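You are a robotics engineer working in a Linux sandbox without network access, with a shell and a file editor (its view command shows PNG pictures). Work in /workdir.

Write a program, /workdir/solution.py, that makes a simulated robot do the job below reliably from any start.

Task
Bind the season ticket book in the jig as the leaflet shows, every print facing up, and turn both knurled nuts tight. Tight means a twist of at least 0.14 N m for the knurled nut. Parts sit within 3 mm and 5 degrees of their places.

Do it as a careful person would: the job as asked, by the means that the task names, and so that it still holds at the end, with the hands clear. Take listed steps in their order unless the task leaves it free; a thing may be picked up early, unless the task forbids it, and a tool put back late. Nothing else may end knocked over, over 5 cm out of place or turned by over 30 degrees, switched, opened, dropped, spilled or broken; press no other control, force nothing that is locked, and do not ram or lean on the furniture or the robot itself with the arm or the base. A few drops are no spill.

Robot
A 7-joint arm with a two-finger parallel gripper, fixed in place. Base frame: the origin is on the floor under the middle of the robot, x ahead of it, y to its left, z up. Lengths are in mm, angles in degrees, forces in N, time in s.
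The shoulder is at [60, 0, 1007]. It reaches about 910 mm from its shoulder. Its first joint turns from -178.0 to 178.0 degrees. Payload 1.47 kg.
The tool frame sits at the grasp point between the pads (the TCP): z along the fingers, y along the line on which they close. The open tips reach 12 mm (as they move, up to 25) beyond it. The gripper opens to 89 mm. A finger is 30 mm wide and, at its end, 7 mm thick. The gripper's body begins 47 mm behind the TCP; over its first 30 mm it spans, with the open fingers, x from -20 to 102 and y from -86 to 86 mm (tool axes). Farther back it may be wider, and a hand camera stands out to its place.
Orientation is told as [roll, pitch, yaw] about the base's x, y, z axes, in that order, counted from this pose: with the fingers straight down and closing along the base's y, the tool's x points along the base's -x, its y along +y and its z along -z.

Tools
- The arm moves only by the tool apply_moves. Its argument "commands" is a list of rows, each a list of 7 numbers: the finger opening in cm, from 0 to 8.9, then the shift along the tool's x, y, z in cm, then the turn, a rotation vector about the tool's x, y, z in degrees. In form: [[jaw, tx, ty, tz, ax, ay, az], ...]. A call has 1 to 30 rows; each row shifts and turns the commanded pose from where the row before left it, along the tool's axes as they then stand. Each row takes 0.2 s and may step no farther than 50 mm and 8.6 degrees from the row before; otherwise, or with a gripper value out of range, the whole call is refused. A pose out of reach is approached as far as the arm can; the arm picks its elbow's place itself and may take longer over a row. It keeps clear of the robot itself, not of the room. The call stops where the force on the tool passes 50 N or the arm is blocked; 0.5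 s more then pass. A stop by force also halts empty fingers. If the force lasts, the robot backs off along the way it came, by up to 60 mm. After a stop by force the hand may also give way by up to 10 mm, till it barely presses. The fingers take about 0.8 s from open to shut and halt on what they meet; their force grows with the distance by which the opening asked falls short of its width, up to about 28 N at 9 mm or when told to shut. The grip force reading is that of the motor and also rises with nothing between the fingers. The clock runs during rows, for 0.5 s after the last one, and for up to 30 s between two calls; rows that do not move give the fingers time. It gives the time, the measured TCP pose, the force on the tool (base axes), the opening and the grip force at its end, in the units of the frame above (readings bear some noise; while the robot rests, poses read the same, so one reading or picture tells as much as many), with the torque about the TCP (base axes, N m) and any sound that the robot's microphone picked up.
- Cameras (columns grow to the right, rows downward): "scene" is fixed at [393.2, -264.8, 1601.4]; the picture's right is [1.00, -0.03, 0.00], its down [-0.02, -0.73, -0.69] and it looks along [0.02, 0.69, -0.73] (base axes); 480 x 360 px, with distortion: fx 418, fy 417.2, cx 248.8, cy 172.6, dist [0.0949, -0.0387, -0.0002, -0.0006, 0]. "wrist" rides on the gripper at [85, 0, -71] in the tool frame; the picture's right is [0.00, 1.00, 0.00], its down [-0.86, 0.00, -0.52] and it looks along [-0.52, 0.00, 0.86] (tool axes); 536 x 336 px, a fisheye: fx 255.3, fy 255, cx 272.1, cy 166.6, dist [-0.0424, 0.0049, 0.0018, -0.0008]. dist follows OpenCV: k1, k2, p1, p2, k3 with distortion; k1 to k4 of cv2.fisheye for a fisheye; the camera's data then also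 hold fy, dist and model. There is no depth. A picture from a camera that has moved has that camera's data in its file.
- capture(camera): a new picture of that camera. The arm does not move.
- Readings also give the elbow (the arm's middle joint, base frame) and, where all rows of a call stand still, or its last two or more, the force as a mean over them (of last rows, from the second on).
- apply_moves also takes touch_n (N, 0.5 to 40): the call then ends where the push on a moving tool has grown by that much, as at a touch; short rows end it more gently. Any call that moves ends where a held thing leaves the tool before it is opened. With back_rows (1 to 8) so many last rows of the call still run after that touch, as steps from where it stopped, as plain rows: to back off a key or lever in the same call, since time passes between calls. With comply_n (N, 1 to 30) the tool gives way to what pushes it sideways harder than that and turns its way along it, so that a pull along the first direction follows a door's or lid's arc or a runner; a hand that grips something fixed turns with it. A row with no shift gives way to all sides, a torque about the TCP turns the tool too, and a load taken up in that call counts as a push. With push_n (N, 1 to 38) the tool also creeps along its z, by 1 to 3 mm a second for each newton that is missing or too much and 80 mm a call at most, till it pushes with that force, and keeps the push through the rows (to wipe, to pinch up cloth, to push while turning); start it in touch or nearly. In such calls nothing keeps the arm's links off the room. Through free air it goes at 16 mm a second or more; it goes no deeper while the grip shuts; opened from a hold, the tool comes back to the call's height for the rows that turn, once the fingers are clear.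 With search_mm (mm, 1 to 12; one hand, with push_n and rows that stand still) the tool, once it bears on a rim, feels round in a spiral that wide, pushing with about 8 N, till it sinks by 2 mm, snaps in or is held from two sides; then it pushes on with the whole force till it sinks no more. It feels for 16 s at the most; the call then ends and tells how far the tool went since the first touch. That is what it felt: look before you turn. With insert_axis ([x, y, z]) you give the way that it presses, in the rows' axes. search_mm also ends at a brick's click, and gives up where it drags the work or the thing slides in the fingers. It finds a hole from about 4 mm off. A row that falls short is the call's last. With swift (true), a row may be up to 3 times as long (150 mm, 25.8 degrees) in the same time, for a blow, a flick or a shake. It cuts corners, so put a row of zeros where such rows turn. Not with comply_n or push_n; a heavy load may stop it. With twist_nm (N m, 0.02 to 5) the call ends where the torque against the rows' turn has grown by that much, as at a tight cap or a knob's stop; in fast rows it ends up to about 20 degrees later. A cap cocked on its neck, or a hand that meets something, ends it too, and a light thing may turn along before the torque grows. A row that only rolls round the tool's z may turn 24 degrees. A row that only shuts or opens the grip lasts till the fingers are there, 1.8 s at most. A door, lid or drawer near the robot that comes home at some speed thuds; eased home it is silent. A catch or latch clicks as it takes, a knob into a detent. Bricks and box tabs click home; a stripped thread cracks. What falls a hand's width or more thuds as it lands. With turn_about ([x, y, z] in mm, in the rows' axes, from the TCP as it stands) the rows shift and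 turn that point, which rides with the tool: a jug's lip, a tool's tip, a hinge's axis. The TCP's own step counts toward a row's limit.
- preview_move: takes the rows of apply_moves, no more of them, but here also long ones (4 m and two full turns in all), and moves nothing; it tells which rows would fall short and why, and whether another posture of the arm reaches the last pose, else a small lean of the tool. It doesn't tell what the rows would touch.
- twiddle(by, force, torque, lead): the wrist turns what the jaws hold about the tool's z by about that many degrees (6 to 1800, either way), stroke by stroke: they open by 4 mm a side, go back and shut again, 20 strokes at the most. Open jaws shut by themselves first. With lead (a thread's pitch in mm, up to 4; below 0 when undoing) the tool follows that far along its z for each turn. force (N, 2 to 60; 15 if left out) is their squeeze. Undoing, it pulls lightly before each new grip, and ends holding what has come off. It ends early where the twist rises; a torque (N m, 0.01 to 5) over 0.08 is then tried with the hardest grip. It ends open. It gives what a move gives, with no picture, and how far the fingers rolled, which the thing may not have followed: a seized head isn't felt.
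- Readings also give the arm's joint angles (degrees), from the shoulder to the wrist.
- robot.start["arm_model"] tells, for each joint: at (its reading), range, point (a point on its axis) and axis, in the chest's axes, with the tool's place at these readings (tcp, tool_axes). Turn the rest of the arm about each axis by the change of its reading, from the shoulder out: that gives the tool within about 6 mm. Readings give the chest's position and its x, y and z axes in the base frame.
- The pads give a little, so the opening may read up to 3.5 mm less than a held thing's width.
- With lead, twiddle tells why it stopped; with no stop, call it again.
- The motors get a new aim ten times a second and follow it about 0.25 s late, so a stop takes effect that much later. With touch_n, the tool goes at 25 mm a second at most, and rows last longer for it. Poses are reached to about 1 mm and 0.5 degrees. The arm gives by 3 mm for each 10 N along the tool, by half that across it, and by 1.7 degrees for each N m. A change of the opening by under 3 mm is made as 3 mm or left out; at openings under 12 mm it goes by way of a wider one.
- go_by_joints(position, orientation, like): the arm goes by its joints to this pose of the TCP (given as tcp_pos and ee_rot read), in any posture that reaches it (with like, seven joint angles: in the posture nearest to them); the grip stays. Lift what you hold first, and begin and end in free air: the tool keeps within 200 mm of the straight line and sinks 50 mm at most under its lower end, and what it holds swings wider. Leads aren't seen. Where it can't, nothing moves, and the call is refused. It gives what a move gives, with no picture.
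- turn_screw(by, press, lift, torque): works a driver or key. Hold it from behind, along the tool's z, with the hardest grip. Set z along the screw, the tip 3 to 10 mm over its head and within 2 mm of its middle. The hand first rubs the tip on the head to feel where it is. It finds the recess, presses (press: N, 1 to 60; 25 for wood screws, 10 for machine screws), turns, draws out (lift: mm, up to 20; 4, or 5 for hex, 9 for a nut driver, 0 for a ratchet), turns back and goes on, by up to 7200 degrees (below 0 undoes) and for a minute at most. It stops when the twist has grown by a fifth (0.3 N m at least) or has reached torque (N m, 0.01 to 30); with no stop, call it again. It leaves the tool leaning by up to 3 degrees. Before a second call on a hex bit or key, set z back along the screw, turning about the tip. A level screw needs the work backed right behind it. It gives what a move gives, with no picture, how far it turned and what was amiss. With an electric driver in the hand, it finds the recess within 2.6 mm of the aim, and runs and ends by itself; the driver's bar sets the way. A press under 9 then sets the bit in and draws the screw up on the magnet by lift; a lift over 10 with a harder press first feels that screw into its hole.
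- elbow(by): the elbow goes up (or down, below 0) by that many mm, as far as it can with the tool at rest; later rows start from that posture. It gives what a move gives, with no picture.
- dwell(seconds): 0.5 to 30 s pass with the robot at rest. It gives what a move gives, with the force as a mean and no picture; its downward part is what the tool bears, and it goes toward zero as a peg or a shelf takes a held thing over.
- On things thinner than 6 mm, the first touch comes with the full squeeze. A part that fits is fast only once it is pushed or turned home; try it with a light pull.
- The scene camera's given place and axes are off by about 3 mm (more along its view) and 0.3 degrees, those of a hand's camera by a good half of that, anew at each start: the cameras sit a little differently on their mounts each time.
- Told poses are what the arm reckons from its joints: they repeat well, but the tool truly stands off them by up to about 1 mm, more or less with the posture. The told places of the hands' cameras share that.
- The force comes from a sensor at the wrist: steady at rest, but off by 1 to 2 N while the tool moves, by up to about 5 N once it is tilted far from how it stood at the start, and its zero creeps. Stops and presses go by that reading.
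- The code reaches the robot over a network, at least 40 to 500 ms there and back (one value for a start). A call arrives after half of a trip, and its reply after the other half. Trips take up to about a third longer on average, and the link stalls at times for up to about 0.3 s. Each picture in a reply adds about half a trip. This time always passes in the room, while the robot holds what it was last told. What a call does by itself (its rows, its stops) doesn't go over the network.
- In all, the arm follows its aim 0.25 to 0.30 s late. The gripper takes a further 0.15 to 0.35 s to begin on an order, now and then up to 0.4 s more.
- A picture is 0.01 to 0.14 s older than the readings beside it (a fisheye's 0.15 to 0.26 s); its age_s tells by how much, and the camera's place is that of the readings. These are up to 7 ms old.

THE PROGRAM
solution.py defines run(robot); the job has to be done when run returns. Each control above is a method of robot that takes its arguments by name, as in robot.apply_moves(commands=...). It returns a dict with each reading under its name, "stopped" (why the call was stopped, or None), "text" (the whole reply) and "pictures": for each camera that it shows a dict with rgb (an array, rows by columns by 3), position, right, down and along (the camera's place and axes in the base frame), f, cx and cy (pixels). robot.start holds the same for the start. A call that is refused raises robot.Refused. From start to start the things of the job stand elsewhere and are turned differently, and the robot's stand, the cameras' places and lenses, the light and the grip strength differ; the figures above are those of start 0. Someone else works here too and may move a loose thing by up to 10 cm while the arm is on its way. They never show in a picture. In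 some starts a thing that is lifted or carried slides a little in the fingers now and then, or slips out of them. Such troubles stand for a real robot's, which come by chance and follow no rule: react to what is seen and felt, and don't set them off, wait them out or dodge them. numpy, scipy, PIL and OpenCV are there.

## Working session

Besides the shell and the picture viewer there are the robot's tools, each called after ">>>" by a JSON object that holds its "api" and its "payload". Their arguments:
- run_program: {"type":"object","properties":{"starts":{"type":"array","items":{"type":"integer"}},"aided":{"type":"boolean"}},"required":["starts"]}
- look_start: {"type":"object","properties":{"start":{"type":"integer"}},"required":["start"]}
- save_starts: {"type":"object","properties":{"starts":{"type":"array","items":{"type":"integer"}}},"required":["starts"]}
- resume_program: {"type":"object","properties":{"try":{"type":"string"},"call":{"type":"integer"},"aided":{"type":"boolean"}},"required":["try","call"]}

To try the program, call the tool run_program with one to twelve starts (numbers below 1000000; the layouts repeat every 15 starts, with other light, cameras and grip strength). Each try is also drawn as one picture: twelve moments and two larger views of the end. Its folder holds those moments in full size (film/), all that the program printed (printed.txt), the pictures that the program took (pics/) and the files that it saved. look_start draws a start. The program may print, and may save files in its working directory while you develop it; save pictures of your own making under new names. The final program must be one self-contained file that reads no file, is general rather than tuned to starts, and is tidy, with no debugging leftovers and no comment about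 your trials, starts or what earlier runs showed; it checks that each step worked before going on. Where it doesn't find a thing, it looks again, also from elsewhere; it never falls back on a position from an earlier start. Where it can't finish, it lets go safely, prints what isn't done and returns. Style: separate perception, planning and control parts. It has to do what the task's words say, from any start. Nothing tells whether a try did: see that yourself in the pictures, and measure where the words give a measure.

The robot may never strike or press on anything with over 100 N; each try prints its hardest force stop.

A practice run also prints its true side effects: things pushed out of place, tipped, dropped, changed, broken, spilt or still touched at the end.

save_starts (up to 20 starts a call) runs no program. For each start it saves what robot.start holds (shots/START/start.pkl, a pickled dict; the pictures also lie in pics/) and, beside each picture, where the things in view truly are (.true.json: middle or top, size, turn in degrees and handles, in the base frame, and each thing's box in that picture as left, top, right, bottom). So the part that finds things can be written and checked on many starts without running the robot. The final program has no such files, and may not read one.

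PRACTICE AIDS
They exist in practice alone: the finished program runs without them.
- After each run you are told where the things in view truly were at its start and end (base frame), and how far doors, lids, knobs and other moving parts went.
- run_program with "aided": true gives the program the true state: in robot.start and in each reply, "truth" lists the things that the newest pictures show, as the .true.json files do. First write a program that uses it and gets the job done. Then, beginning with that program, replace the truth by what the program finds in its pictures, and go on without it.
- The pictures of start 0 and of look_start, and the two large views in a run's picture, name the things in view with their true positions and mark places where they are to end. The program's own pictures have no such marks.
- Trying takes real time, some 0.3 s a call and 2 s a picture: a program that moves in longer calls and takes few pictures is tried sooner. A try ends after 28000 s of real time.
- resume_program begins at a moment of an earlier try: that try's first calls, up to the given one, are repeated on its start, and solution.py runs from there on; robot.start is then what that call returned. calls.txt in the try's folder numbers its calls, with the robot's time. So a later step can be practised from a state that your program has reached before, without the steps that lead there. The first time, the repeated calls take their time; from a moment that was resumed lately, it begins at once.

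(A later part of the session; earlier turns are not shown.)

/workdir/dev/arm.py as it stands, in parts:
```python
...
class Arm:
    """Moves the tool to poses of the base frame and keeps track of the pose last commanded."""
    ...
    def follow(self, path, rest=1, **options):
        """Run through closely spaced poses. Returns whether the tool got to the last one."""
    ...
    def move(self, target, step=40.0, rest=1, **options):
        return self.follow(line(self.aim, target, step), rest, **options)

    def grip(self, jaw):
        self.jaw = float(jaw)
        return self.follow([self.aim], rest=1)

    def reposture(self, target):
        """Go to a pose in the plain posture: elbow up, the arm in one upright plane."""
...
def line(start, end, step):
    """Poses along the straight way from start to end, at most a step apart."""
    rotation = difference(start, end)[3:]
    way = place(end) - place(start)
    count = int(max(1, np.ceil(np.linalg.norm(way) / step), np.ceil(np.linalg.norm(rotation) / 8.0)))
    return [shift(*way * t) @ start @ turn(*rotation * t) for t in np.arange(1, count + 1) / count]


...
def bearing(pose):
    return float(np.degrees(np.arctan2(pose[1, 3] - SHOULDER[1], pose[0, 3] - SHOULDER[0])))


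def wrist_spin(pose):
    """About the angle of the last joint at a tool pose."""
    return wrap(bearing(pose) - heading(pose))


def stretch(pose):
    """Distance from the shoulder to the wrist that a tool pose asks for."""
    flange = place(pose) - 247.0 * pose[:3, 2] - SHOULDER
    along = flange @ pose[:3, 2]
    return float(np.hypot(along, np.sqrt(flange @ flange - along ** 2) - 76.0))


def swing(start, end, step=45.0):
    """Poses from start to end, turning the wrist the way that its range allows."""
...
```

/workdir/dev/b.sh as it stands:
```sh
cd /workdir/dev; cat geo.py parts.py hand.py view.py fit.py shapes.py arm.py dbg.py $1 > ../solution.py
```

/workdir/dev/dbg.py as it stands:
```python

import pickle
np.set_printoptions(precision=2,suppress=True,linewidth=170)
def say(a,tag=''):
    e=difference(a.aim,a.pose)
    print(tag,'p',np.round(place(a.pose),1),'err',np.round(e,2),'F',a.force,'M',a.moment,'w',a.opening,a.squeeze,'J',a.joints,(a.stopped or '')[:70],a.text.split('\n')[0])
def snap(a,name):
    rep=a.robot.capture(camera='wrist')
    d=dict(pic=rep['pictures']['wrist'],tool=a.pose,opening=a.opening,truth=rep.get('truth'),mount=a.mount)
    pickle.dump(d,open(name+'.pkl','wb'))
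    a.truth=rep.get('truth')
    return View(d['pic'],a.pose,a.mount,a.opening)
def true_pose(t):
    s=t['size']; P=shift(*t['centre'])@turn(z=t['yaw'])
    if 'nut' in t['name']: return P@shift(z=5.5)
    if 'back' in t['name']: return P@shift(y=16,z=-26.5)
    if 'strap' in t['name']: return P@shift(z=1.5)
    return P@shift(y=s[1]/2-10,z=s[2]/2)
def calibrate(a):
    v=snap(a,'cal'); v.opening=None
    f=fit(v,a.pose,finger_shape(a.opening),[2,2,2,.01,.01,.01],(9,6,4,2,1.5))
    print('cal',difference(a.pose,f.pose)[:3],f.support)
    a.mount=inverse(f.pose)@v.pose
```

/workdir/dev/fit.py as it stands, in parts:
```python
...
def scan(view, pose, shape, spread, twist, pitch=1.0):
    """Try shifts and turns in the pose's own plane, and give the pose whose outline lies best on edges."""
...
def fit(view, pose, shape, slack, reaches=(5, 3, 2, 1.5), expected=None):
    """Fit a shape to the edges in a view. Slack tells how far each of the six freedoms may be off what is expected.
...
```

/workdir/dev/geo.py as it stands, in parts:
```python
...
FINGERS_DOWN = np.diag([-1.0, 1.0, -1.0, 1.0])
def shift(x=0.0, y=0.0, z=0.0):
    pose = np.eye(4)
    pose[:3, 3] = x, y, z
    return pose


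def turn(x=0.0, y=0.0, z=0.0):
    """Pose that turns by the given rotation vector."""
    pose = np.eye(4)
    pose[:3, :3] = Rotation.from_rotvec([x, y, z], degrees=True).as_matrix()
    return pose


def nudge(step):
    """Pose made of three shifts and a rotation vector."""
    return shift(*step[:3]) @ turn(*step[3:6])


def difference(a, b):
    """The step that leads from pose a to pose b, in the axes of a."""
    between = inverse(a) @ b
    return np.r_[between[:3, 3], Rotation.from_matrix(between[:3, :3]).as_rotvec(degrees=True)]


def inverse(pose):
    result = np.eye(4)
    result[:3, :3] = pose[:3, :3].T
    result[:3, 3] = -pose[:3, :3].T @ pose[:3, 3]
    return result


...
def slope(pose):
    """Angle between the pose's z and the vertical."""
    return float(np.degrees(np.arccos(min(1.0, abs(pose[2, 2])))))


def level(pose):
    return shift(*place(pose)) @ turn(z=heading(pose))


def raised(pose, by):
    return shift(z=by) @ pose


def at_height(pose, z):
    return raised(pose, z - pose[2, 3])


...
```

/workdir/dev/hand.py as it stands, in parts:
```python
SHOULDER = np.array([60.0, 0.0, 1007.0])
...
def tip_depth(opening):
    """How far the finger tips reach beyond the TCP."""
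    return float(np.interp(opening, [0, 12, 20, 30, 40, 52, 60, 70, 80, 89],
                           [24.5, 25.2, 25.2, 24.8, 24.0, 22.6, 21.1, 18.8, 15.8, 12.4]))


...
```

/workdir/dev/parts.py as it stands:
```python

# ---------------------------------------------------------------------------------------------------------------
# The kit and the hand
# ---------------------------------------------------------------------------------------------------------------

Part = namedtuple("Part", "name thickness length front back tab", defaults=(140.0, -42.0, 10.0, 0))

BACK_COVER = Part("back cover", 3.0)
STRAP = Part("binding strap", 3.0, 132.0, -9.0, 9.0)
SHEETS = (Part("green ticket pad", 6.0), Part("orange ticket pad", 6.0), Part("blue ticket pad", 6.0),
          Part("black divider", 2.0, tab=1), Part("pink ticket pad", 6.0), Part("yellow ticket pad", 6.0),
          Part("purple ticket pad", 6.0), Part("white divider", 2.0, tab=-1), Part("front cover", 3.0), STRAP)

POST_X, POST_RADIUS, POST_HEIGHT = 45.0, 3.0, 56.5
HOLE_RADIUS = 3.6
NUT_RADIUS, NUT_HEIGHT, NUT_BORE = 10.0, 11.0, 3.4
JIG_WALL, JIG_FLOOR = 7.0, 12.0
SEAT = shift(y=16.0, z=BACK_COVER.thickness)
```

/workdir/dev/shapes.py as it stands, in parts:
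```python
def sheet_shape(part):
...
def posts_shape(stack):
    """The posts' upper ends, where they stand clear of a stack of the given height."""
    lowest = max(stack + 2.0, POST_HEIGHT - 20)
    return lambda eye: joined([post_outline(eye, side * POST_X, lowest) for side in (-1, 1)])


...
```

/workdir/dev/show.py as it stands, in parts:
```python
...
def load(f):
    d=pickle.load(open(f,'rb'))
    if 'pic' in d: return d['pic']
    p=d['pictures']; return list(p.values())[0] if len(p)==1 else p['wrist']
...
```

```bash
cd /workdir; for f in e8 lib show; do echo "=== $f"; cat dev/$f.py; done
```

```text
=== e8
def tool_in(part,side,offset,lean,overhang=2.0):
    width=part.back-part.front
    return (shift(y=(part.front+part.back)/2,z=-part.thickness-overhang+ 7.5*np.sin(np.radians(lean)))@turn(z=side)@FINGERS_DOWN@shift(x=-offset)@turn(y=lean)@shift(z=-tip_depth(width-2)))
class Job:
    def __init__(s,robot):
        s.a=Arm(robot); s.n=0
        s.T={t['name']:t for t in robot.start['truth']}
        s.nuts=[t for t in robot.start['truth'] if 'nut' in t['name']]
    def look(s,name):
        s.n+=1; return snap(s.a,f'{s.n:03d}_{name}')
    def travel(s,G,z=880,rest=2):
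        a=s.a
        A=at_height(a.aim,max(z,a.aim[2,3])); B=at_height(G,max(z,G[2,3]))
        a.follow(line(a.aim,A,45)+swing(A,B)+line(B,G,30),rest=rest)
    def settle(s,G,tol=0.25,n=3):
        a=s.a; a.move(G,step=15)
        for i in range(n):
            e=difference(a.pose,G)
            if np.hypot(e[0],e[1])<tol and abs(e[5])<0.2: break
            a.move(a.aim@nudge(e*0.9))
        print('   settle',i,difference(a.pose,G))
    def cover(s):
        a=s.a; P=true_pose(s.T['back cover'])@turn(y=-5)
        def G(P): return P@shift(x=45,z=POST_HEIGHT)@FINGERS_DOWN
        a.jaw=40
        s.travel(raised(G(P),50)); v=s.look('cover')
        f=fit(v,scan(v,P,cover_shape,6,4),cover_shape,[3,3,3,5,5,3],(8,6,4,3,2,1.5)); P=f.pose; print('cover',f.support,slope(P))
        a.move(G(P)@shift(z=-35)); a.move(G(P),step=6,touch_n=3); say(a,'at post'); a.grip(0); say(a,'grip')
        H=inverse(a.pose)@P
        a.move(raised(a.aim,40),step=15,rest=2); v=s.look('cover_held')
        f=fit(v,a.pose@H,cover_shape,[3,3,3,3,3,3],(8,6,4,3,2,1.5)); print('held',difference(a.pose@H,f.pose),f.support); H=inverse(a.pose)@f.pose
        seat=s.J@SEAT
        s.travel(raised(seat@inverse(H),14),z=870); v=s.look('cover_over')
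        f=fit(v,a.pose@H,cover_shape,[1,1,1,1,1,1],(3,2,1.5)); print('held',difference(a.pose@H,f.pose),f.support); H=inverse(a.pose)@f.pose
        s.settle(raised(seat@inverse(H),10))
        a.move(raised(a.aim,-13),step=1.5,touch_n=3); say(a,'down'); print('cover is at',difference(seat,a.pose@H))
        a.grip(30); a.move(raised(a.aim,50),rest=2); v=s.look('cover_in')
        f=fit(v,seat,cover_shape,[2,2,2,2,2,2],(5,3,2,1.5)); print('seated',difference(seat,f.pose),f.support)
        s.posts=seat
    def see_posts(s,v,stack):
        sh=posts_shape(stack)
        f=fit(v,scan(v,s.J@SEAT,sh,2.5,1,.5),sh,[1,1,.5,.01,.01,1],(2,1.5,1.25)); print('   posts',difference(s.J@SEAT,f.pose),round(f.support,2),round(fit.last['bias'],2))
        return f.pose
    def sheet(s,part,stack):
        a=s.a; P=true_pose(s.T[part.name]); shape=sheet_shape(part); width=part.back-part.front
        best=None
        for off,lean in ((0,0),(0,4),(0,8),(49,8),(49,15),(49,22),(49,30)):
            for side in (180,0):
                g=tool_in(part,side,off,lean)
                if best is None and max(stretch(P@g),stretch(raised(P@g,60)))<642 and abs(wrist_spin(P@g))<155: best=g; print(part.name,side,off,lean)
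        g=best; a.jaw=width+12
        s.travel(raised(P@g,45)); v=s.look(part.name.split()[0])
        f=fit(v,scan(v,P,shape,5,3),shape,[3,3,3,1,1,3]); print('   seen',difference(P,f.pose),f.support); P=level(f.pose)
        a.move(raised(P@g,15)); a.move(P@g,step=4,touch_n=3); 
        if a.stopped: say(a,'   !!')
        a.grip(0); print('   grip',a.opening,a.squeeze,a.force)
        H=inverse(a.pose)@P
        a.move(raised(a.aim,30),step=15,rest=2); v=s.look('held')
        f=fit(v,a.pose@H,shape,[2,2,2,2,2,2]); print('   held',difference(a.pose@H,f.pose),round(f.support,2)); H=inverse(a.pose)@f.pose
        top=POST_HEIGHT+part.thickness
        s.travel(s.posts@shift(y=85,z=top+12)@inverse(H),z=860); v=s.look('beside')
        f=fit(v,a.pose@H,shape,[1,1,1,1,1,1],(3,2,1.5)); print('   held',difference(a.pose@H,f.pose),round(f.support,2)); H=inverse(a.pose)@f.pose
        s.posts=s.see_posts(v,stack)
        a.move(s.posts@shift(z=top+12)@inverse(H),step=25)
        for k,(dx,dy) in enumerate([(0,0),(1,0),(-1,0),(0,1),(0,-1)]):
            s.settle(s.posts@shift(dx,dy,top+3)@inverse(H))
            if k==0: s.look('over')
            ok=a.move(raised(a.aim,-9),step=1.2,touch_n=2); print('   try',k,ok,difference(s.posts@shift(z=top),a.pose@H),a.force)
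            if ok: break
        else: raise RuntimeError('no')
        ok=a.move(raised(a.aim,stack-POST_HEIGHT+6-1),step=4,touch_n=4); print('   down',ok,difference(s.posts@shift(z=stack+part.thickness),a.pose@H),a.force,a.opening)
        a.grip(width+10)
        a.move(s.posts@shift(z=top+12)@inverse(H),step=20,rest=2); v=s.look('placed')
        want=s.posts@shift(z=stack+part.thickness)
        f=fit(v,want,shape,[2,2,5,3,3,2],(6,4,3,2,1.5)); print('   placed',difference(want,f.pose),round(f.support,2))
        s.see_posts(v,stack+part.thickness)
def run(robot):
    j=Job(robot); a=j.a
    J=shift(392,540,752)@turn(z=-45)@shift(3.5,1,0)@turn(z=.4)
    home=shift(*SHOULDER)@turn(z=bearing(J))@shift(x=380,z=0)@turn(z=90)@turn(x=180)
    a.reposture(home)
    j.travel(J@shift(20,0,80)@FINGERS_DOWN); calibrate(a)
    v=j.look('jig'); j.J=fit(v,scan(v,J,jig_shape,4,2),jig_shape,[3,3,2,.01,.01,2],(3,2,1.5)).pose; print('jig',difference(J,j.J))
    j.cover()
    stack=0
    for part in SHEETS:
        j.sheet(part,stack); stack+=part.thickness
    j.travel(raised(a.aim,60))
=== lib
import sys,pickle,os,json
D="/workdir/dev"
for _n in os.environ.get('PARTS','geo parts hand view fit shapes').split(): exec(compile(open(f'{D}/{_n}.py').read(),f'{D}/{_n}.py','exec'))
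def loadv(f,mount=None):
    d=pickle.load(open(f,'rb'))
    if 'pic' in d: v=View(d['pic'],d['tool'],d['mount'] if mount is None else mount,d['opening'])
    else:
        T=shift(*d['p']); T[:3,:3]=d['R']; v=View(d['pictures']['wrist'],T,mount,d.get('w',89))
    v.truth=d.get('truth'); v.name=os.path.basename(f)[:-4]; v.d=d
    return v
def draw(v,items,scale=3,crop=True,pad=25):
    im=cv2.resize(np.uint8(v.image[...,::-1]),None,fx=scale,fy=scale,interpolation=cv2.INTER_CUBIC)
    allp=[]
    for pose,o in items:
        P=transform(pose,o.points); uv=v.project(P); sh=v.shows(P)
        for q,s in zip(uv.reshape(-1,2),sh.ravel()):
            c=(q+.5)*scale-.5
            if np.abs(c).max()<5000: cv2.circle(im,(int(round(c[0])),int(round(c[1]))),1 if scale>3 else 0,(255,0,255) if s else (255,255,0),-1); allp.append(c)
    if crop and allp:
        a=np.array(allp); lo=np.maximum(a.min(0)-pad*scale,0).astype(int); hi=(a.max(0)+pad*scale).astype(int)
        im=im[lo[1]:hi[1],lo[0]:hi[0]]
    return im
def tile(out,ims,cols):
    ims=[i for i in ims if i.size]
    h=max(i.shape[0] for i in ims); w=max(i.shape[1] for i in ims)
    ims=[cv2.copyMakeBorder(i,0,h-i.shape[0],0,w-i.shape[1],cv2.BORDER_CONSTANT) for i in ims]
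    while len(ims)%cols: ims.append(ims[0]*0)
    cv2.imwrite(out,np.vstack([np.hstack(ims[i:i+cols]) for i in range(0,len(ims),cols)]))
np.set_printoptions(precision=2,suppress=True,linewidth=170)
=== show
import sys,pickle,cv2,numpy as np
def load(f):
    d=pickle.load(open(f,'rb'))
    if 'pic' in d: return d['pic']
    p=d['pictures']; return list(p.values())[0] if len(p)==1 else p['wrist']
def sheet(out,ims,cols):
    ims=list(ims)
    while len(ims)%cols: ims.append(ims[0]*0)
    cv2.imwrite(out,np.vstack([np.hstack(ims[i:i+cols]) for i in range(0,len(ims),cols)]))
if __name__=='__main__':
    out,sc,cols=sys.argv[1],float(sys.argv[2]),int(sys.argv[3])
    ims=[cv2.resize((load(f)['rgb'][...,::-1] if f.endswith('pkl') else cv2.imread(f)),(int(536*sc),int(336*sc)),interpolation=cv2.INTER_CUBIC if sc>1 else cv2.INTER_AREA) for f in sys.argv[4:]]
    for im,f in zip(ims,sys.argv[4:]): cv2.putText(im,f.split('/')[-1][:-4],(2,12),0,.45,(0,255,255))
    sheet(out,ims,cols)
```

View /workdir/start0/pics/000_scene.png

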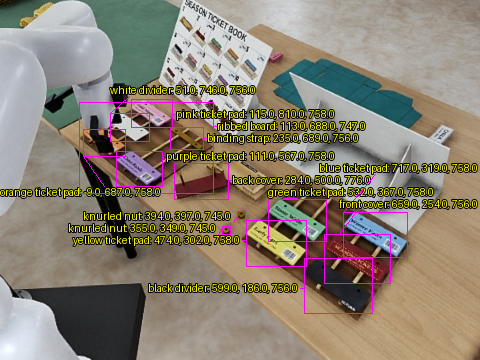

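View /workdir/start0/pics/000_wrist.png

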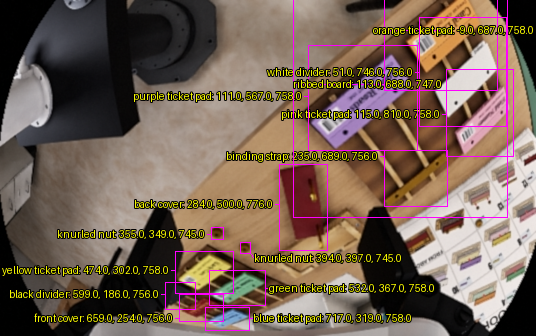

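```bash
cd /workdir; cat dev/base.py | head -80; python3 - <<'E'
import json
d=json.load(open('shots/0/pics/000_scene.true.json'))
print(type(d))
for t in (d if isinstance(d,list) else d.get('things',d)): print(t)
E
```

```text
import numpy as np, cv2, pickle, time
from scipy.spatial.transform import Rotation as Rot
R0 = np.diag([-1.0, 1.0, -1.0])
def rz(d):
    a=np.radians(d); c,s=np.cos(a),np.sin(a)
    return np.array([[c,-s,0],[s,c,0],[0,0,1.0]])
def rpy(e):
    return Rot.from_euler('xyz', e, degrees=True).as_matrix() @ R0
def down(yaw): return rz(yaw) @ R0
class Cam:
    def __init__(s,p):
        s.rgb=p.get('rgb'); s.pos=np.array(p['position'],float)
        M=np.array([p['right'],p['down'],p['along']],float)
        u,_,vt=np.linalg.svd(M); s.M=u@vt
        s.f=p['f']; s.fy=p.get('fy',p['f']); s.cx=p['cx']; s.cy=p['cy']
        s.dist=np.array(p.get('dist',[0]*5),float); s.fish=p.get('model')=='fisheye'
    def project(s,P):
        P=np.asarray(P,float); q=(P-s.pos)@s.M.T; k=s.dist
        if s.fish:
            r=np.hypot(q[...,0],q[...,1])+1e-9; t=np.arctan2(r,q[...,2]); t2=t*t
            d=t*(1+t2*(k[0]+t2*(k[1]+t2*(k[2]+t2*k[3]))))/r
            x,y=q[...,0]*d,q[...,1]*d
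        else:
            a,b=q[...,0]/q[...,2],q[...,1]/q[...,2]; r2=a*a+b*b
            g=1+r2*(k[0]+r2*(k[1]+r2*k[4]))
            x=a*g+2*k[2]*a*b+k[3]*(r2+2*a*a); y=b*g+k[2]*(r2+2*b*b)+2*k[3]*a*b
        return np.stack([s.f*x+s.cx,s.fy*y+s.cy],-1)
    def ray(s,uv):
        uv=np.asarray(uv,float); x=(uv[...,0]-s.cx)/s.f; y=(uv[...,1]-s.cy)/s.fy; k=s.dist
        if s.fish:
            d=np.hypot(x,y)+1e-9; t=d.copy()
            for _ in range(12):
                t2=t*t; t=d/(1+t2*(k[0]+t2*(k[1]+t2*(k[2]+t2*k[3]))))
            q=np.stack([x/d*np.sin(t),y/d*np.sin(t),np.cos(t)],-1)
        else:
            a,b=x.copy(),y.copy()
            for _ in range(12):
                r2=a*a+b*b; g=1+r2*(k[0]+r2*(k[1]+r2*k[4]))
                a,b=(x-2*k[2]*a*b-k[3]*(r2+2*a*a))/g,(y-k[2]*(r2+2*b*b)-2*k[3]*a*b)/g
            q=np.stack([a,b,np.ones_like(a)],-1); q/=np.linalg.norm(q,axis=-1,keepdims=True)
        return q@s.M
    def onz(s,uv,z):
        d=s.ray(uv); return s.pos+d*((z-s.pos[2])/d[...,2])[...,None]
    def ortho(s,c,yaw,w,h,res,z):
        xs=(np.arange(int(w/res))+.5)*res-w/2; ys=h/2-(np.arange(int(h/res))+.5)*res
        X,Y=np.meshgrid(xs,ys); P=np.stack([X,Y,0*X],-1)@rz(yaw).T+[c[0],c[1],z]
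        uv=s.project(P).astype(np.float32)
        return cv2.remap(s.rgb,uv[...,0],uv[...,1],cv2.INTER_CUBIC)
class Arm:
    def __init__(s,robot):
        s.r=robot; s.take(robot.start); s.jaw=robot.start['grip_width']; s.cp=s.p.copy(); s.cR=s.R.copy()
    def take(s,rep):
        s.rep=rep; s.p=np.array(rep['tcp_pos'],float); s.R=rpy(rep['ee_rot']); return rep
    def rows(s,p0,R0_,p,R,jaw,step=40,turn=8):
        rv=Rot.from_matrix(R0_.T@R).as_rotvec(degrees=True)
        n=int(max(1,np.ceil(np.linalg.norm(p-p0)/step),np.ceil(np.linalg.norm(rv)/turn)))
        out=[]; Rc=R0_.copy(); dR=Rot.from_rotvec(rv/n,degrees=True).as_matrix()
        for i in range(n):
            d=Rc.T@((p-p0)/n); out.append([jaw/10,*(d/10),*(rv/n)]); Rc=Rc@dR
        return [[float(v) for v in r] for r in out]
    def go(s,p=None,R=None,jaw=None,step=40,hold=1,quiet=False,**kw):
        if jaw is not None: s.jaw=jaw
        R=s.cR if R is None else R; p=s.cp if p is None else np.array(p,float)
        rows=s.rows(s.cp,s.cR,p,R,s.jaw,step)+[[s.jaw/10,0,0,0,0,0,0]]*hold
        for i in range(0,len(rows),30):
            s.take(s.r.apply_moves(commands=rows[i:i+30],**kw))
            if s.rep['stopped']: break
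        if s.rep['stopped']:
            d=p-s.cp; L=np.linalg.norm(d)
            if L>1e-6 and np.abs(R-s.cR).max()<1e-3: s.cp=s.cp+d/L*((s.p-s.cp)@d/L)
            else: s.cp=s.p.copy(); s.cR=s.R.copy()
        else: s.cp=p.copy(); s.cR=R.copy()
        if not quiet: print('go',np.round(p,1),'->',s.p,np.round(s.p-p,1),s.rep['ee_rot'],'F',s.rep['wrist_force'],s.rep['moment'],'w',s.rep['grip_width'],s.rep['gripper_force'],'stop',(s.rep['stopped'] or '')[:60],'t',s.rep['time_s'],{k:v for k,v in s.rep.items() if 'sound' in k or 'heard' in k})
        return s.rep
    def snap(s,name,cam='wrist'):
        rep=s.r.capture(camera=cam)
        d=dict(rep); d['p']=s.p; d['R']=s.R; d['joints']=s.rep['joint angles']; d['w']=s.rep['grip_width']
        pickle.dump(d,open(f'{name}.pkl','wb'))
        return Cam(rep['pictures'][cam])
<class 'dict'>
{'name': 'back cover', 'centre': [284.0, 500.0, 776.0], 'size': [140.0, 52.0, 60.0], 'yaw': 13.0, 'tilt': 5, 'foot_top_z': [740.0, 812.0], 'box': [174, 163, 228, 199]}
{'name': 'green ticket pad', 'centre': [532.0, 367.0, 758.0], 'size': [140.0, 52.0, 6.0], 'yaw': -42.0, 'tilt': 0, 'foot_top_z': [755.0, 761.0], 'box': [268, 199, 326, 241]}
{'name': 'orange ticket pad', 'centre': [-9.0, 687.0, 758.0], 'size': [140.0, 52.0, 6.0], 'yaw': -45.0, 'tilt': 0, 'foot_top_z': [755.0, 761.0], 'box': [83, 129, 125, 156]}
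{'name': 'blue ticket pad', 'centre': [717.0, 319.0, 758.0], 'size': [140.0, 52.0, 6.0], 'yaw': -42.0, 'tilt': 0, 'foot_top_z': [755.0, 761.0], 'box': [343, 212, 407, 257]}
{'name': 'black divider', 'centre': [599.0, 186.0, 756.0], 'size': [140.0, 59.0, 2.0], 'yaw': -42.0, 'tilt': 0, 'foot_top_z': [755.0, 757.0], 'box': [304, 258, 372, 313]}
{'name': 'pink ticket pad', 'centre': [115.0, 810.0, 758.0], 'size': [140.0, 52.0, 6.0], 'yaw': -45.0, 'tilt': 0, 'foot_top_z': [755.0, 761.0], 'box': [131, 99, 172, 127]}
{'name': 'yellow ticket pad', 'centre': [474.0, 302.0, 758.0], 'size': [140.0, 52.0, 6.0], 'yaw': -42.0, 'tilt': 0, 'foot_top_z': [755.0, 761.0], 'box': [246, 220, 306, 266]}
{'name': 'purple ticket pad', 'centre': [111.0, 567.0, 758.0], 'size': [140.0, 52.0, 6.0], 'yaw': -45.0, 'tilt': 0, 'foot_top_z': [755.0, 761.0], 'box': [116, 151, 162, 186]}
{'name': 'white divider', 'centre': [51.0, 746.0, 756.0], 'size': [140.0, 59.0, 2.0], 'yaw': -45.0, 'tilt': 0, 'foot_top_z': [755.0, 757.0], 'box': [110, 113, 149, 141]}
{'name': 'front cover', 'centre': [659.0, 254.0, 756.0], 'size': [140.0, 52.0, 3.0], 'yaw': -42.0, 'tilt': 0, 'foot_top_z': [755.0, 758.0], 'box': [324, 234, 390, 283]}
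{'name': 'binding strap', 'centre': [235.0, 689.0, 756.0], 'size': [132.0, 18.0, 3.0], 'yaw': -45.0, 'tilt': 0, 'foot_top_z': [755.0, 758.0], 'box': [170, 127, 203, 149]}
{'name': 'knurled nut', 'centre': [355.0, 349.0, 745.0], 'size': [20.0, 20.0, 11.0], 'yaw': 116.0, 'tilt': 0, 'foot_top_z': [740.0, 751.0], 'box': [222, 226, 230, 234]}
{'name': 'knurled nut', 'centre': [394.0, 397.0, 745.0], 'size': [20.0, 20.0, 11.0], 'yaw': -77.0, 'tilt': 0, 'foot_top_z': [740.0, 751.0], 'box': [237, 211, 245, 219]}
{'name': 'ribbed board', 'centre': [113.0, 688.0, 747.0], 'size': [320.0, 250.0, 15.0], 'yaw': -45.0, 'tilt': 0, 'foot_top_z': [740.0, 755.0], 'box': [79, 102, 213, 193]}
```

```bash
cd /workdir; python3 - <<'E'
import cv2,numpy as np
ims=[]
for s in range(15):
    im=cv2.imread(f'shots/{s}/pics/000_scene.png')
    im=im.copy(); cv2.putText(im,str(s),(3,15),0,.6,(0,255,255),2); ims.append(im)
ims.append(ims[0]*0)
cv2.imwrite('v/all.png',np.vstack([np.hstack(ims[i:i+4]) for i in range(0,16,4)]))
E
```

```text
(no output)
```

View /workdir/v/all.png

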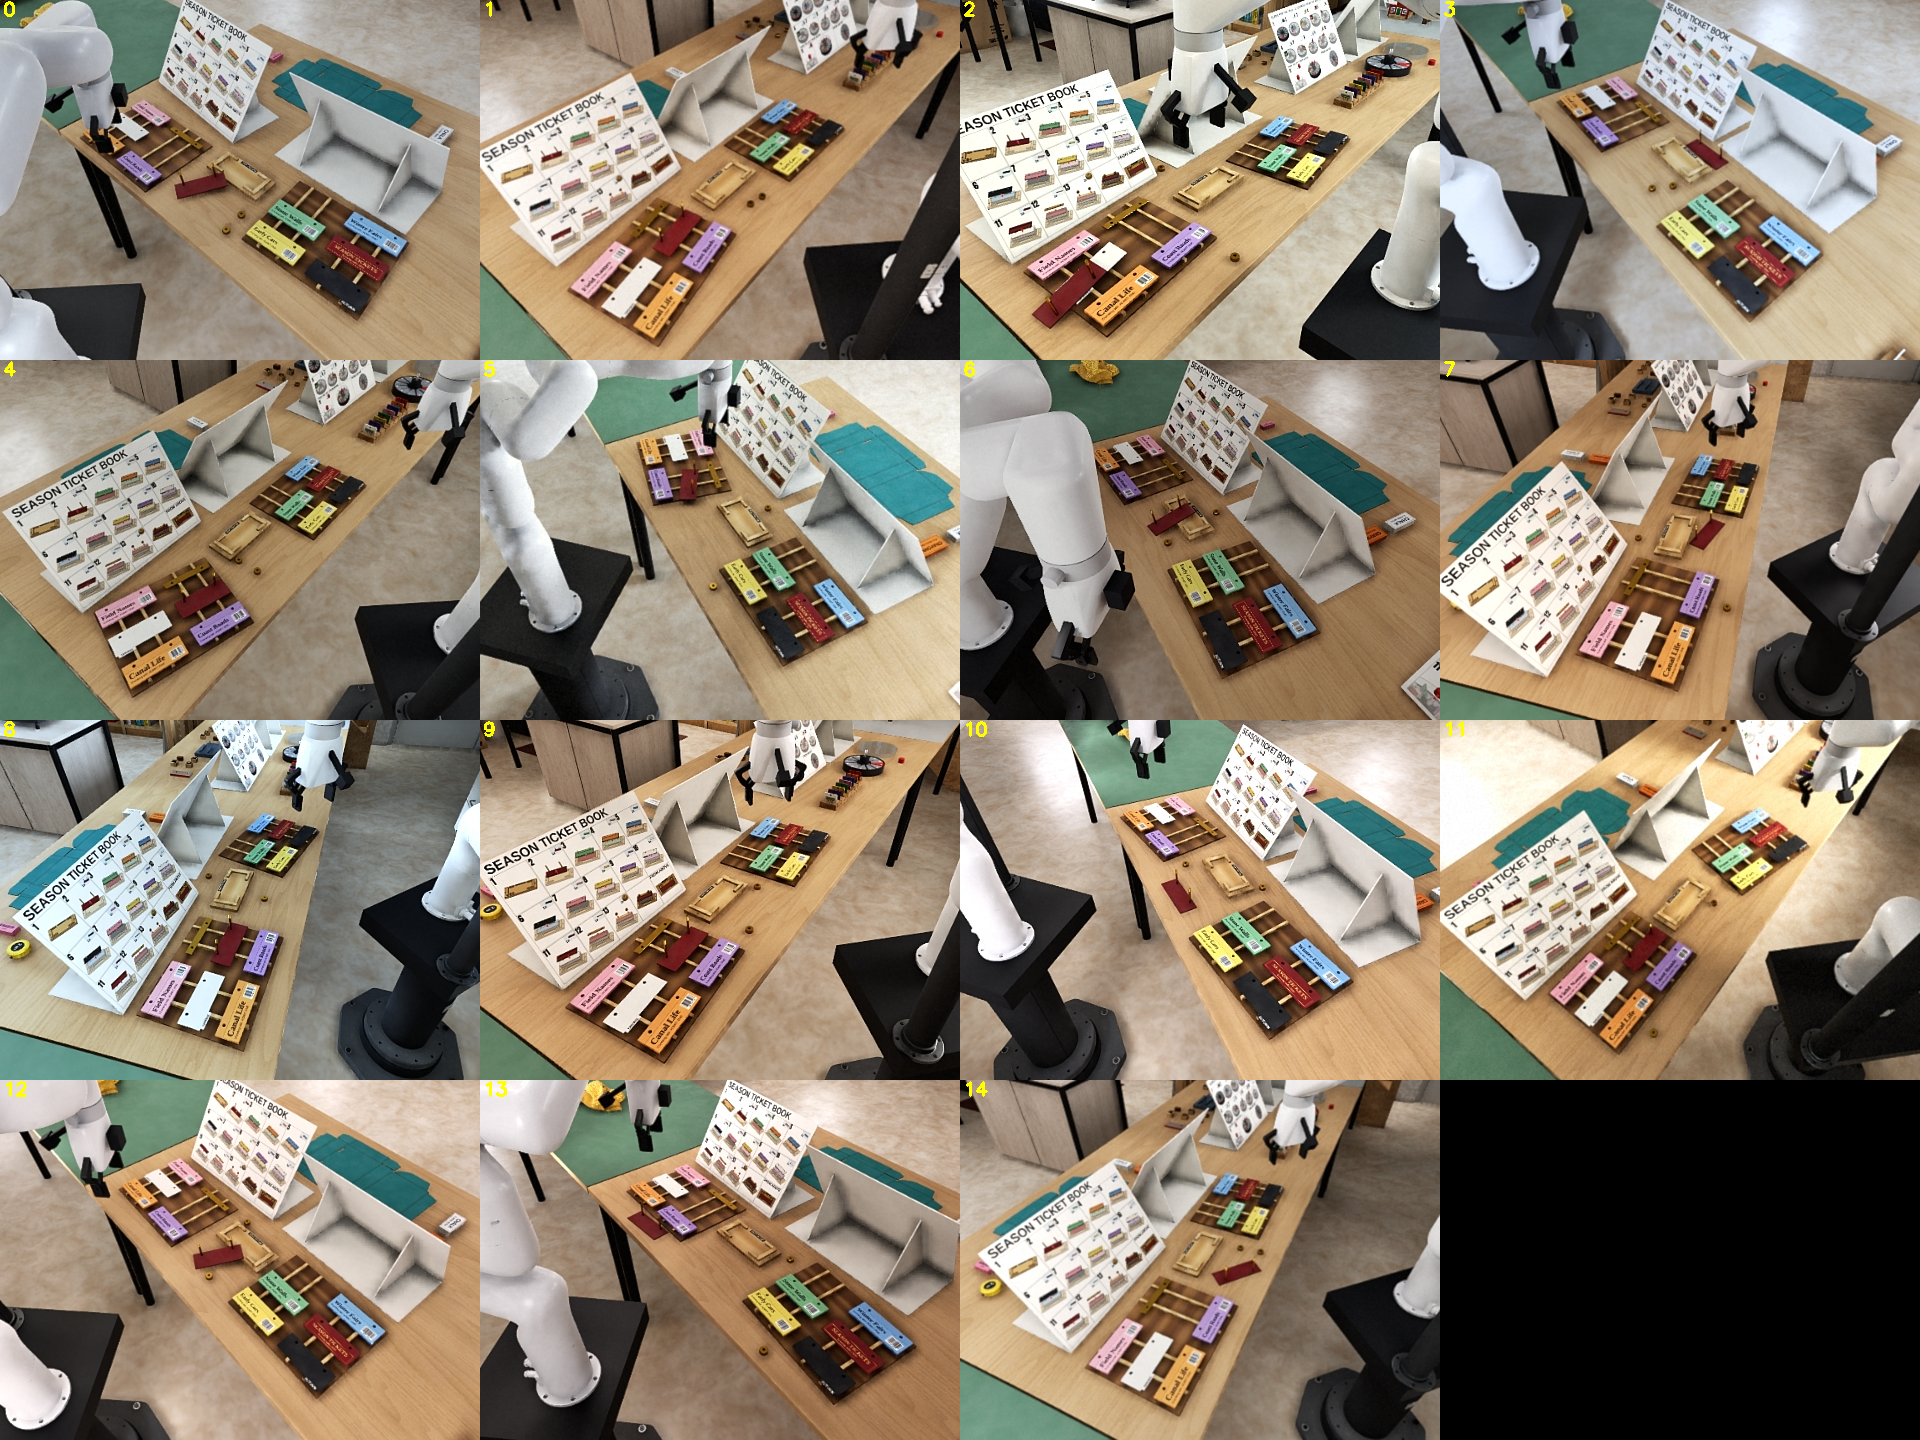

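```bash
cd /workdir; cat > dev/e11.py <<'E'
def tool_in(part,side,offset,lean,overhang=6.0):
    width=part.back-part.front
    return (shift(y=(part.front+part.back)/2,z=-part.thickness-overhang+ 7.5*np.sin(np.radians(lean)))@turn(z=side)@FINGERS_DOWN@shift(x=-offset)@turn(y=lean)@shift(z=-tip_depth(width-2)))
class Job:
    def __init__(s,robot):
        s.a=Arm(robot); s.n=0
        s.T={t['name']:t for t in robot.start['truth']}
        s.nuts=[t for t in robot.start['truth'] if 'nut' in t['name']]
    def look(s,name):
        s.n+=1; return snap(s.a,f'{s.n:03d}_{name}')
    def travel(s,G,z=880,rest=2):
        a=s.a
        A=at_height(a.aim,max(z,a.aim[2,3])); B=at_height(G,max(z,G[2,3]))
        a.follow(line(a.aim,A,45)+swing(A,B)+line(B,G,30),rest=rest)
    def settle(s,G,tol=0.25,n=3):
        a=s.a; a.move(G,step=15)
        for i in range(n):
            e=difference(a.pose,G)
            if np.hypot(e[0],e[1])<tol and abs(e[5])<0.2: break
            a.move(a.aim@nudge(e*0.9))
        print('   settle',i,difference(a.pose,G))
    def cover(s):
        a=s.a; P=true_pose(s.T['back cover'])
        def G(P): return P@shift(x=45,z=POST_HEIGHT-8)@FINGERS_DOWN
        a.jaw=40
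        s.travel(raised(G(P),58)); v=s.look('cover')
        f=fit(v,scan(v,P,cover_shape,6,4),cover_shape,[3,3,3,5,5,3],(8,6,4,3,2,1.5)); P=f.pose; print('cover',f.support,slope(P))
        a.move(G(P)@shift(z=-40)); a.move(G(P),step=6,touch_n=3); say(a,'at post'); a.grip(0); say(a,'grip')
        H=inverse(a.pose)@P
        a.move(raised(a.aim,40),step=15,rest=2); v=s.look('cover_held')
        f=fit(v,a.pose@H,cover_shape,[3,3,3,3,3,3],(8,6,4,3,2,1.5)); print('held',difference(a.pose@H,f.pose),f.support); H=inverse(a.pose)@f.pose
        seat=s.J@SEAT
        s.travel(raised(seat@inverse(H),14),z=860); v=s.look('cover_over')
        f=fit(v,a.pose@H,cover_shape,[1,1,1,1,1,1],(3,2,1.5)); print('held',difference(a.pose@H,f.pose),f.support); H=inverse(a.pose)@f.pose
        s.settle(raised(seat@inverse(H),10))
        a.move(raised(a.aim,-13),step=1.5,touch_n=3); say(a,'down'); print('cover is at',difference(seat,a.pose@H))
        a.grip(30); a.move(raised(a.aim,50),rest=2); v=s.look('cover_in')
        f=fit(v,seat,cover_shape,[2,2,2,2,2,2],(5,3,2,1.5)); print('seated',difference(seat,f.pose),f.support)
        print([t for t in a.truth if 'back' in t['name']])
        s.posts=seat
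    def see_posts(s,v,stack):
        sh=posts_shape(stack)
        f=fit(v,scan(v,s.J@SEAT,sh,2.5,1,.5),sh,[1,1,.5,.01,.01,1],(2,1.5,1.25)); print('   posts',difference(s.J@SEAT,f.pose),round(f.support,2),round(fit.last['bias'],2))
        return f.pose
    def sheet(s,part,stack):
        a=s.a; P=true_pose(s.T[part.name]); shape=sheet_shape(part); width=part.back-part.front
        best=None
        for off,lean in ((0,0),(0,4),(0,8),(49,8),(49,15),(49,22),(49,30)):
            for side in (0,180):
                g=tool_in(part,side,off,lean)
                if best is None and max(stretch(P@g),stretch(raised(P@g,60)))<642 and abs(wrist_spin(P@g))<155: best=g; print(part.name,side,off,lean)
        g=best; a.jaw=width+12
        s.travel(raised(P@g,45)); v=s.look(part.name.split()[0])
        f=fit(v,scan(v,P,shape,5,3),shape,[3,3,1,1,1,3]); print('   seen',difference(P,f.pose),f.support); P=level(f.pose)
        a.move(raised(P@g,20)); a.move(P@g,step=4,touch_n=3); 
        if a.stopped: say(a,'   !!')
        a.grip(0); print('   grip',a.opening,a.squeeze,a.force)
        H=inverse(a.pose)@P
        a.move(raised(a.aim,30),step=15,rest=2); v=s.look('held')
        f=fit(v,a.pose@H,shape,[2,2,2,2,2,2],(3,2,1.5)); print('   held',difference(a.pose@H,f.pose),round(f.support,2)); H=inverse(a.pose)@f.pose
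        top=POST_HEIGHT+part.thickness
        s.travel(s.posts@shift(y=-50,z=top+4)@inverse(H),z=840)
        for y in (-50,-35,-22):
            a.move(s.posts@shift(y=y,z=top+4)@inverse(H),step=15,rest=2); v=s.look('beside%d'%y)
            if a.opening<width-4: print('LOST'); return False
            f=fit(v,a.pose@H,shape,[1,1,1,1,1,1],(3,2,1.5)); print('   held',difference(a.pose@H,f.pose),round(f.support,2)); H=inverse(a.pose)@f.pose
            q=s.see_posts(v,stack)
            if y==-35: s.posts=q
        for k,(dx,dy) in enumerate([(0,0),(1,0),(-1,0),(0,1),(0,-1)]):
            s.settle(s.posts@shift(dx,dy,top+3)@inverse(H))
            s.look('over')
            ok=a.move(raised(a.aim,-8),step=1.2,touch_n=2); print('   try',k,ok,difference(s.posts@shift(z=top),a.pose@H),a.force,a.moment)
            if ok: break
        else: raise RuntimeError('no')
        ok=a.move(raised(a.aim,stack-POST_HEIGHT+5+7.5),step=4,touch_n=4); print('   down',ok,difference(s.posts@shift(z=stack+part.thickness),a.pose@H),a.force,a.opening)
        a.grip(width+10)
        a.move(s.posts@shift(z=top+12)@inverse(H),step=20,rest=2); v=s.look('placed')
        want=s.posts@shift(z=stack+part.thickness)
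        f=fit(v,want,shape,[2,2,5,3,3,2],(6,4,3,2,1.5)); print('   placed',difference(want,f.pose),round(f.support,2))
        s.see_posts(v,stack+part.thickness)
        return True
def run(robot):
    j=Job(robot); a=j.a
    J=shift(392,540,752)@turn(z=-45)@shift(3.5,1,0)@turn(z=.4)
    home=shift(*SHOULDER)@turn(z=bearing(J))@shift(x=380,z=0)@turn(z=90)@turn(x=180)
    a.reposture(home)
    j.travel(J@shift(20,0,80)@FINGERS_DOWN); calibrate(a)
    v=j.look('jig'); j.J=fit(v,scan(v,J,jig_shape,4,2),jig_shape,[3,3,2,.01,.01,2],(3,2,1.5)).pose; print('jig',difference(J,j.J))
    j.cover()
    stack=0
    for part in SHEETS:
        if j.sheet(part,stack): stack+=part.thickness
    j.travel(raised(a.aim,60))
E
sh dev/b.sh e11.py
```

```text
(no output)
```

>>> {"api": "run_program", "payload": {"starts": [0], "aided": true}}

```text
start 0: the program crashed; ended at 304 s after 262 calls; force stops 0; side effects: book front is still touched; picture: runs/017_start0/film.png
truly, at the start (base frame, mm): back cover middle [284.0, 500.0, 776.0], turned 13.0 degrees; green ticket pad middle [532.0, 367.0, 758.0], turned -42.0 degrees; orange ticket pad middle [-9.0, 687.0, 758.0], turned -45.0 degrees; blue ticket pad middle [717.0, 319.0, 758.0], turned -42.0 degrees; black divider middle [599.0, 186.0, 756.0], turned -42.0 degrees; pink ticket pad middle [115.0, 810.0, 758.0], turned -45.0 degrees; yellow ticket pad middle [474.0, 302.0, 758.0], turned -42.0 degrees; purple ticket pad middle [111.0, 567.0, 758.0], turned -45.0 degrees; white divider middle [51.0, 746.0, 756.0], turned -45.0 degrees; front cover middle [659.0, 254.0, 756.0], turned -42.0 degrees; binding strap middle [235.0, 689.0, 756.0], turned -45.0 degrees; knurled nut middle [355.0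, 349.0, 745.0], turned 116.0 degrees; knurled nut middle [394.0, 397.0, 745.0], turned -77.0 degrees; ribbed board middle [113.0, 688.0, 747.0], turned -45.0 degrees
truly, at the end (base frame, mm): back cover middle [395.0, 538.0, 782.0], turned -45.0 degrees; green ticket pad middle [396.0, 538.0, 759.0], turned -45.0 degrees; orange ticket pad middle [396.0, 538.0, 765.0], turned -45.0 degrees; blue ticket pad middle [395.0, 538.0, 783.0], turned -45.0 degrees; black divider middle [373.0, 517.0, 780.0], turned -46.0 degrees; yellow ticket pad middle [395.0, 538.0, 791.0], turned -45.0 degrees; purple ticket pad middle [298.0, 519.0, 743.0], turned -45.0 degrees; white divider middle [394.0, 535.0, 794.0], turned -45.0 degrees; front cover middle [398.0, 540.0, 813.0], turned -42.0 degrees; binding strap middle [235.0, 689.0, 756.0], turned -45.0 degrees; knurled nut middle [355.0, 349.0, 745.0], turned 116.0 degrees; knurled nut middle [394.0, 397.0, 745.0], turned -77.0 degrees; ribbed board middle [596.0, 310.0, 747.0], turned -42.0 degrees; box leaflet middle [715.0, 538.0, 873.0], turned 135.0 degrees; ribbed board middle [113.0, 688.0, 747.0], turned -45.0 degrees; ticket book leaflet middle [322.0, 898.0, 873.0], turned -52.0 degrees
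truly, parts that move: teal box right back ear turns from 90 (shut) to 0 (open) degrees: 0 at the start, 0 to 0 on the way, 0 at the end; teal box right front ear turns from 90 (shut) to 0 (open) degrees: -0 at the start, -0 to -0 on the way, -0 at the end
 -0.27  0.22  0.02] 0.97
   held [-0.04 -0.04 -0.18  0.23 -0.3  -0.07] 0.97
   posts [-0.62  1.12 -0.56 -0.    0.    0.32] 0.62 0.09
   held [ 0.03  0.02  0.04 -0.03  0.01  0.03] 0.97
   posts [-0.43  0.62 -0.64 -0.    0.    0.08] 0.63 0.08
   held [ 0.02 -0.01  0.15  0.19  0.15  0.03] 0.97
   posts [-0.37  0.92  0.   -0.    0.    0.61] 0.5 0.04
   settle 2 [ 0.55 -1.54  1.54 -0.09  0.03  0.12]
   try 0 False [ 0.73  1.91  4.25  0.13 -0.03  0.11] [-0.9 -0.2  0.8] [-0.04 -0.09  0.  ]
   settle 2 [-0.99 -0.14 -0.91  0.11  0.03  0.12]
   try 1 True [ 0.93 -0.15 -5.25  0.13 -0.03  0.11] [-0.6  0.2  0.3] [-0.04 -0.09 -0.01]
   down False [ 0.86  0.03 19.53  0.03 -0.03  0.12] [-1.  -0.1  0.9] 52.0
   placed [ 1.   -0.51 15.82  7.85 -0.77 -0.02] 0.8
   posts [-0.2  -0.25 -0.85  0.    0.    0.22] 0.67 0.0
front cover 0 0 0
   seen [-0.53  1.02  0.33  0.56 -0.31  0.54] 0.9347826086956522
   grip 52.0 28.1 [-0.6  0.3  0. ]
   held [ 0.2   1.41  0.75 -0.13  0.11 -1.34] 0.29
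   held [-0.23 -1.34  0.44 -2.6   0.36 -2.32] 0.36
   posts [-0.94 -0.49 -0.05  0.   -0.   -0.03] 0.75 -0.03
   held [-0.89 -0.81  0.64  0.54  0.34 -0.54] 0.46
   posts [-0.97 -0.21 -0.06 -0.   -0.   -0.86] 0.67 0.06
   held [-0.12 -0.27  0.71  1.85  0.26  0.2 ] 0.36
   posts [-0.65  0.61 -0.35 -0.    0.    1.16] 0.39 -0.13
   settle 2 [-0.93 -0.28  0.56 -0.17 -0.02  0.08]
   try 0 False [-0.4  -0.25  2.62 -0.18  0.    0.07] [-0.2 -0.1  0.4] [-0.02  0.    0.02]
   settle 2 [-0.68 -0.11 -0.34  0.12 -0.01 -0.22]
   try 1 False [ 0.5   0.29  2.5   0.22  0.13 -0.32] [-0.1  0.3  0. ] [ 0.01 -0.02  0.  ]
   settle 2 [-0.1   0.08 -0.35 -0.18 -0.11 -0.03]
   try 2 False [-1.11  0.17  2.42 -0.18  0.1  -0.03] [-0.2 -0.1  0.4] [ 0.   -0.02  0.01]
   settle 2 [ 0.1   0.14  0.55 -0.17 -0.12  0.07]
   try 3 False [ 0.04  1.09  2.33 -0.19  0.2   0.07] [-0.3 -0.3  0.5] [ 0.02 -0.04  0.01]
   settle 2 [-0.8   0.01  0.16 -0.17 -0.22  0.07]
   try 4 False [-0.85 -1.11  1.73 -0.19  0.2   0.07] [-0.2 -0.2  0.3] [-0.09  0.01  0.03]
Traceback (most recent call last):
  File "solution.py", line 595, in run
    if j.sheet(part,stack): stack+=part.thickness
       ~~~~~~~^^^^^^^^^^^^
  File "solution.py", line 577, in sheet
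    else: raise RuntimeError('no')
          ^^^^^^^^^^^^^^^^^^^^^^^^
RuntimeError: no
```

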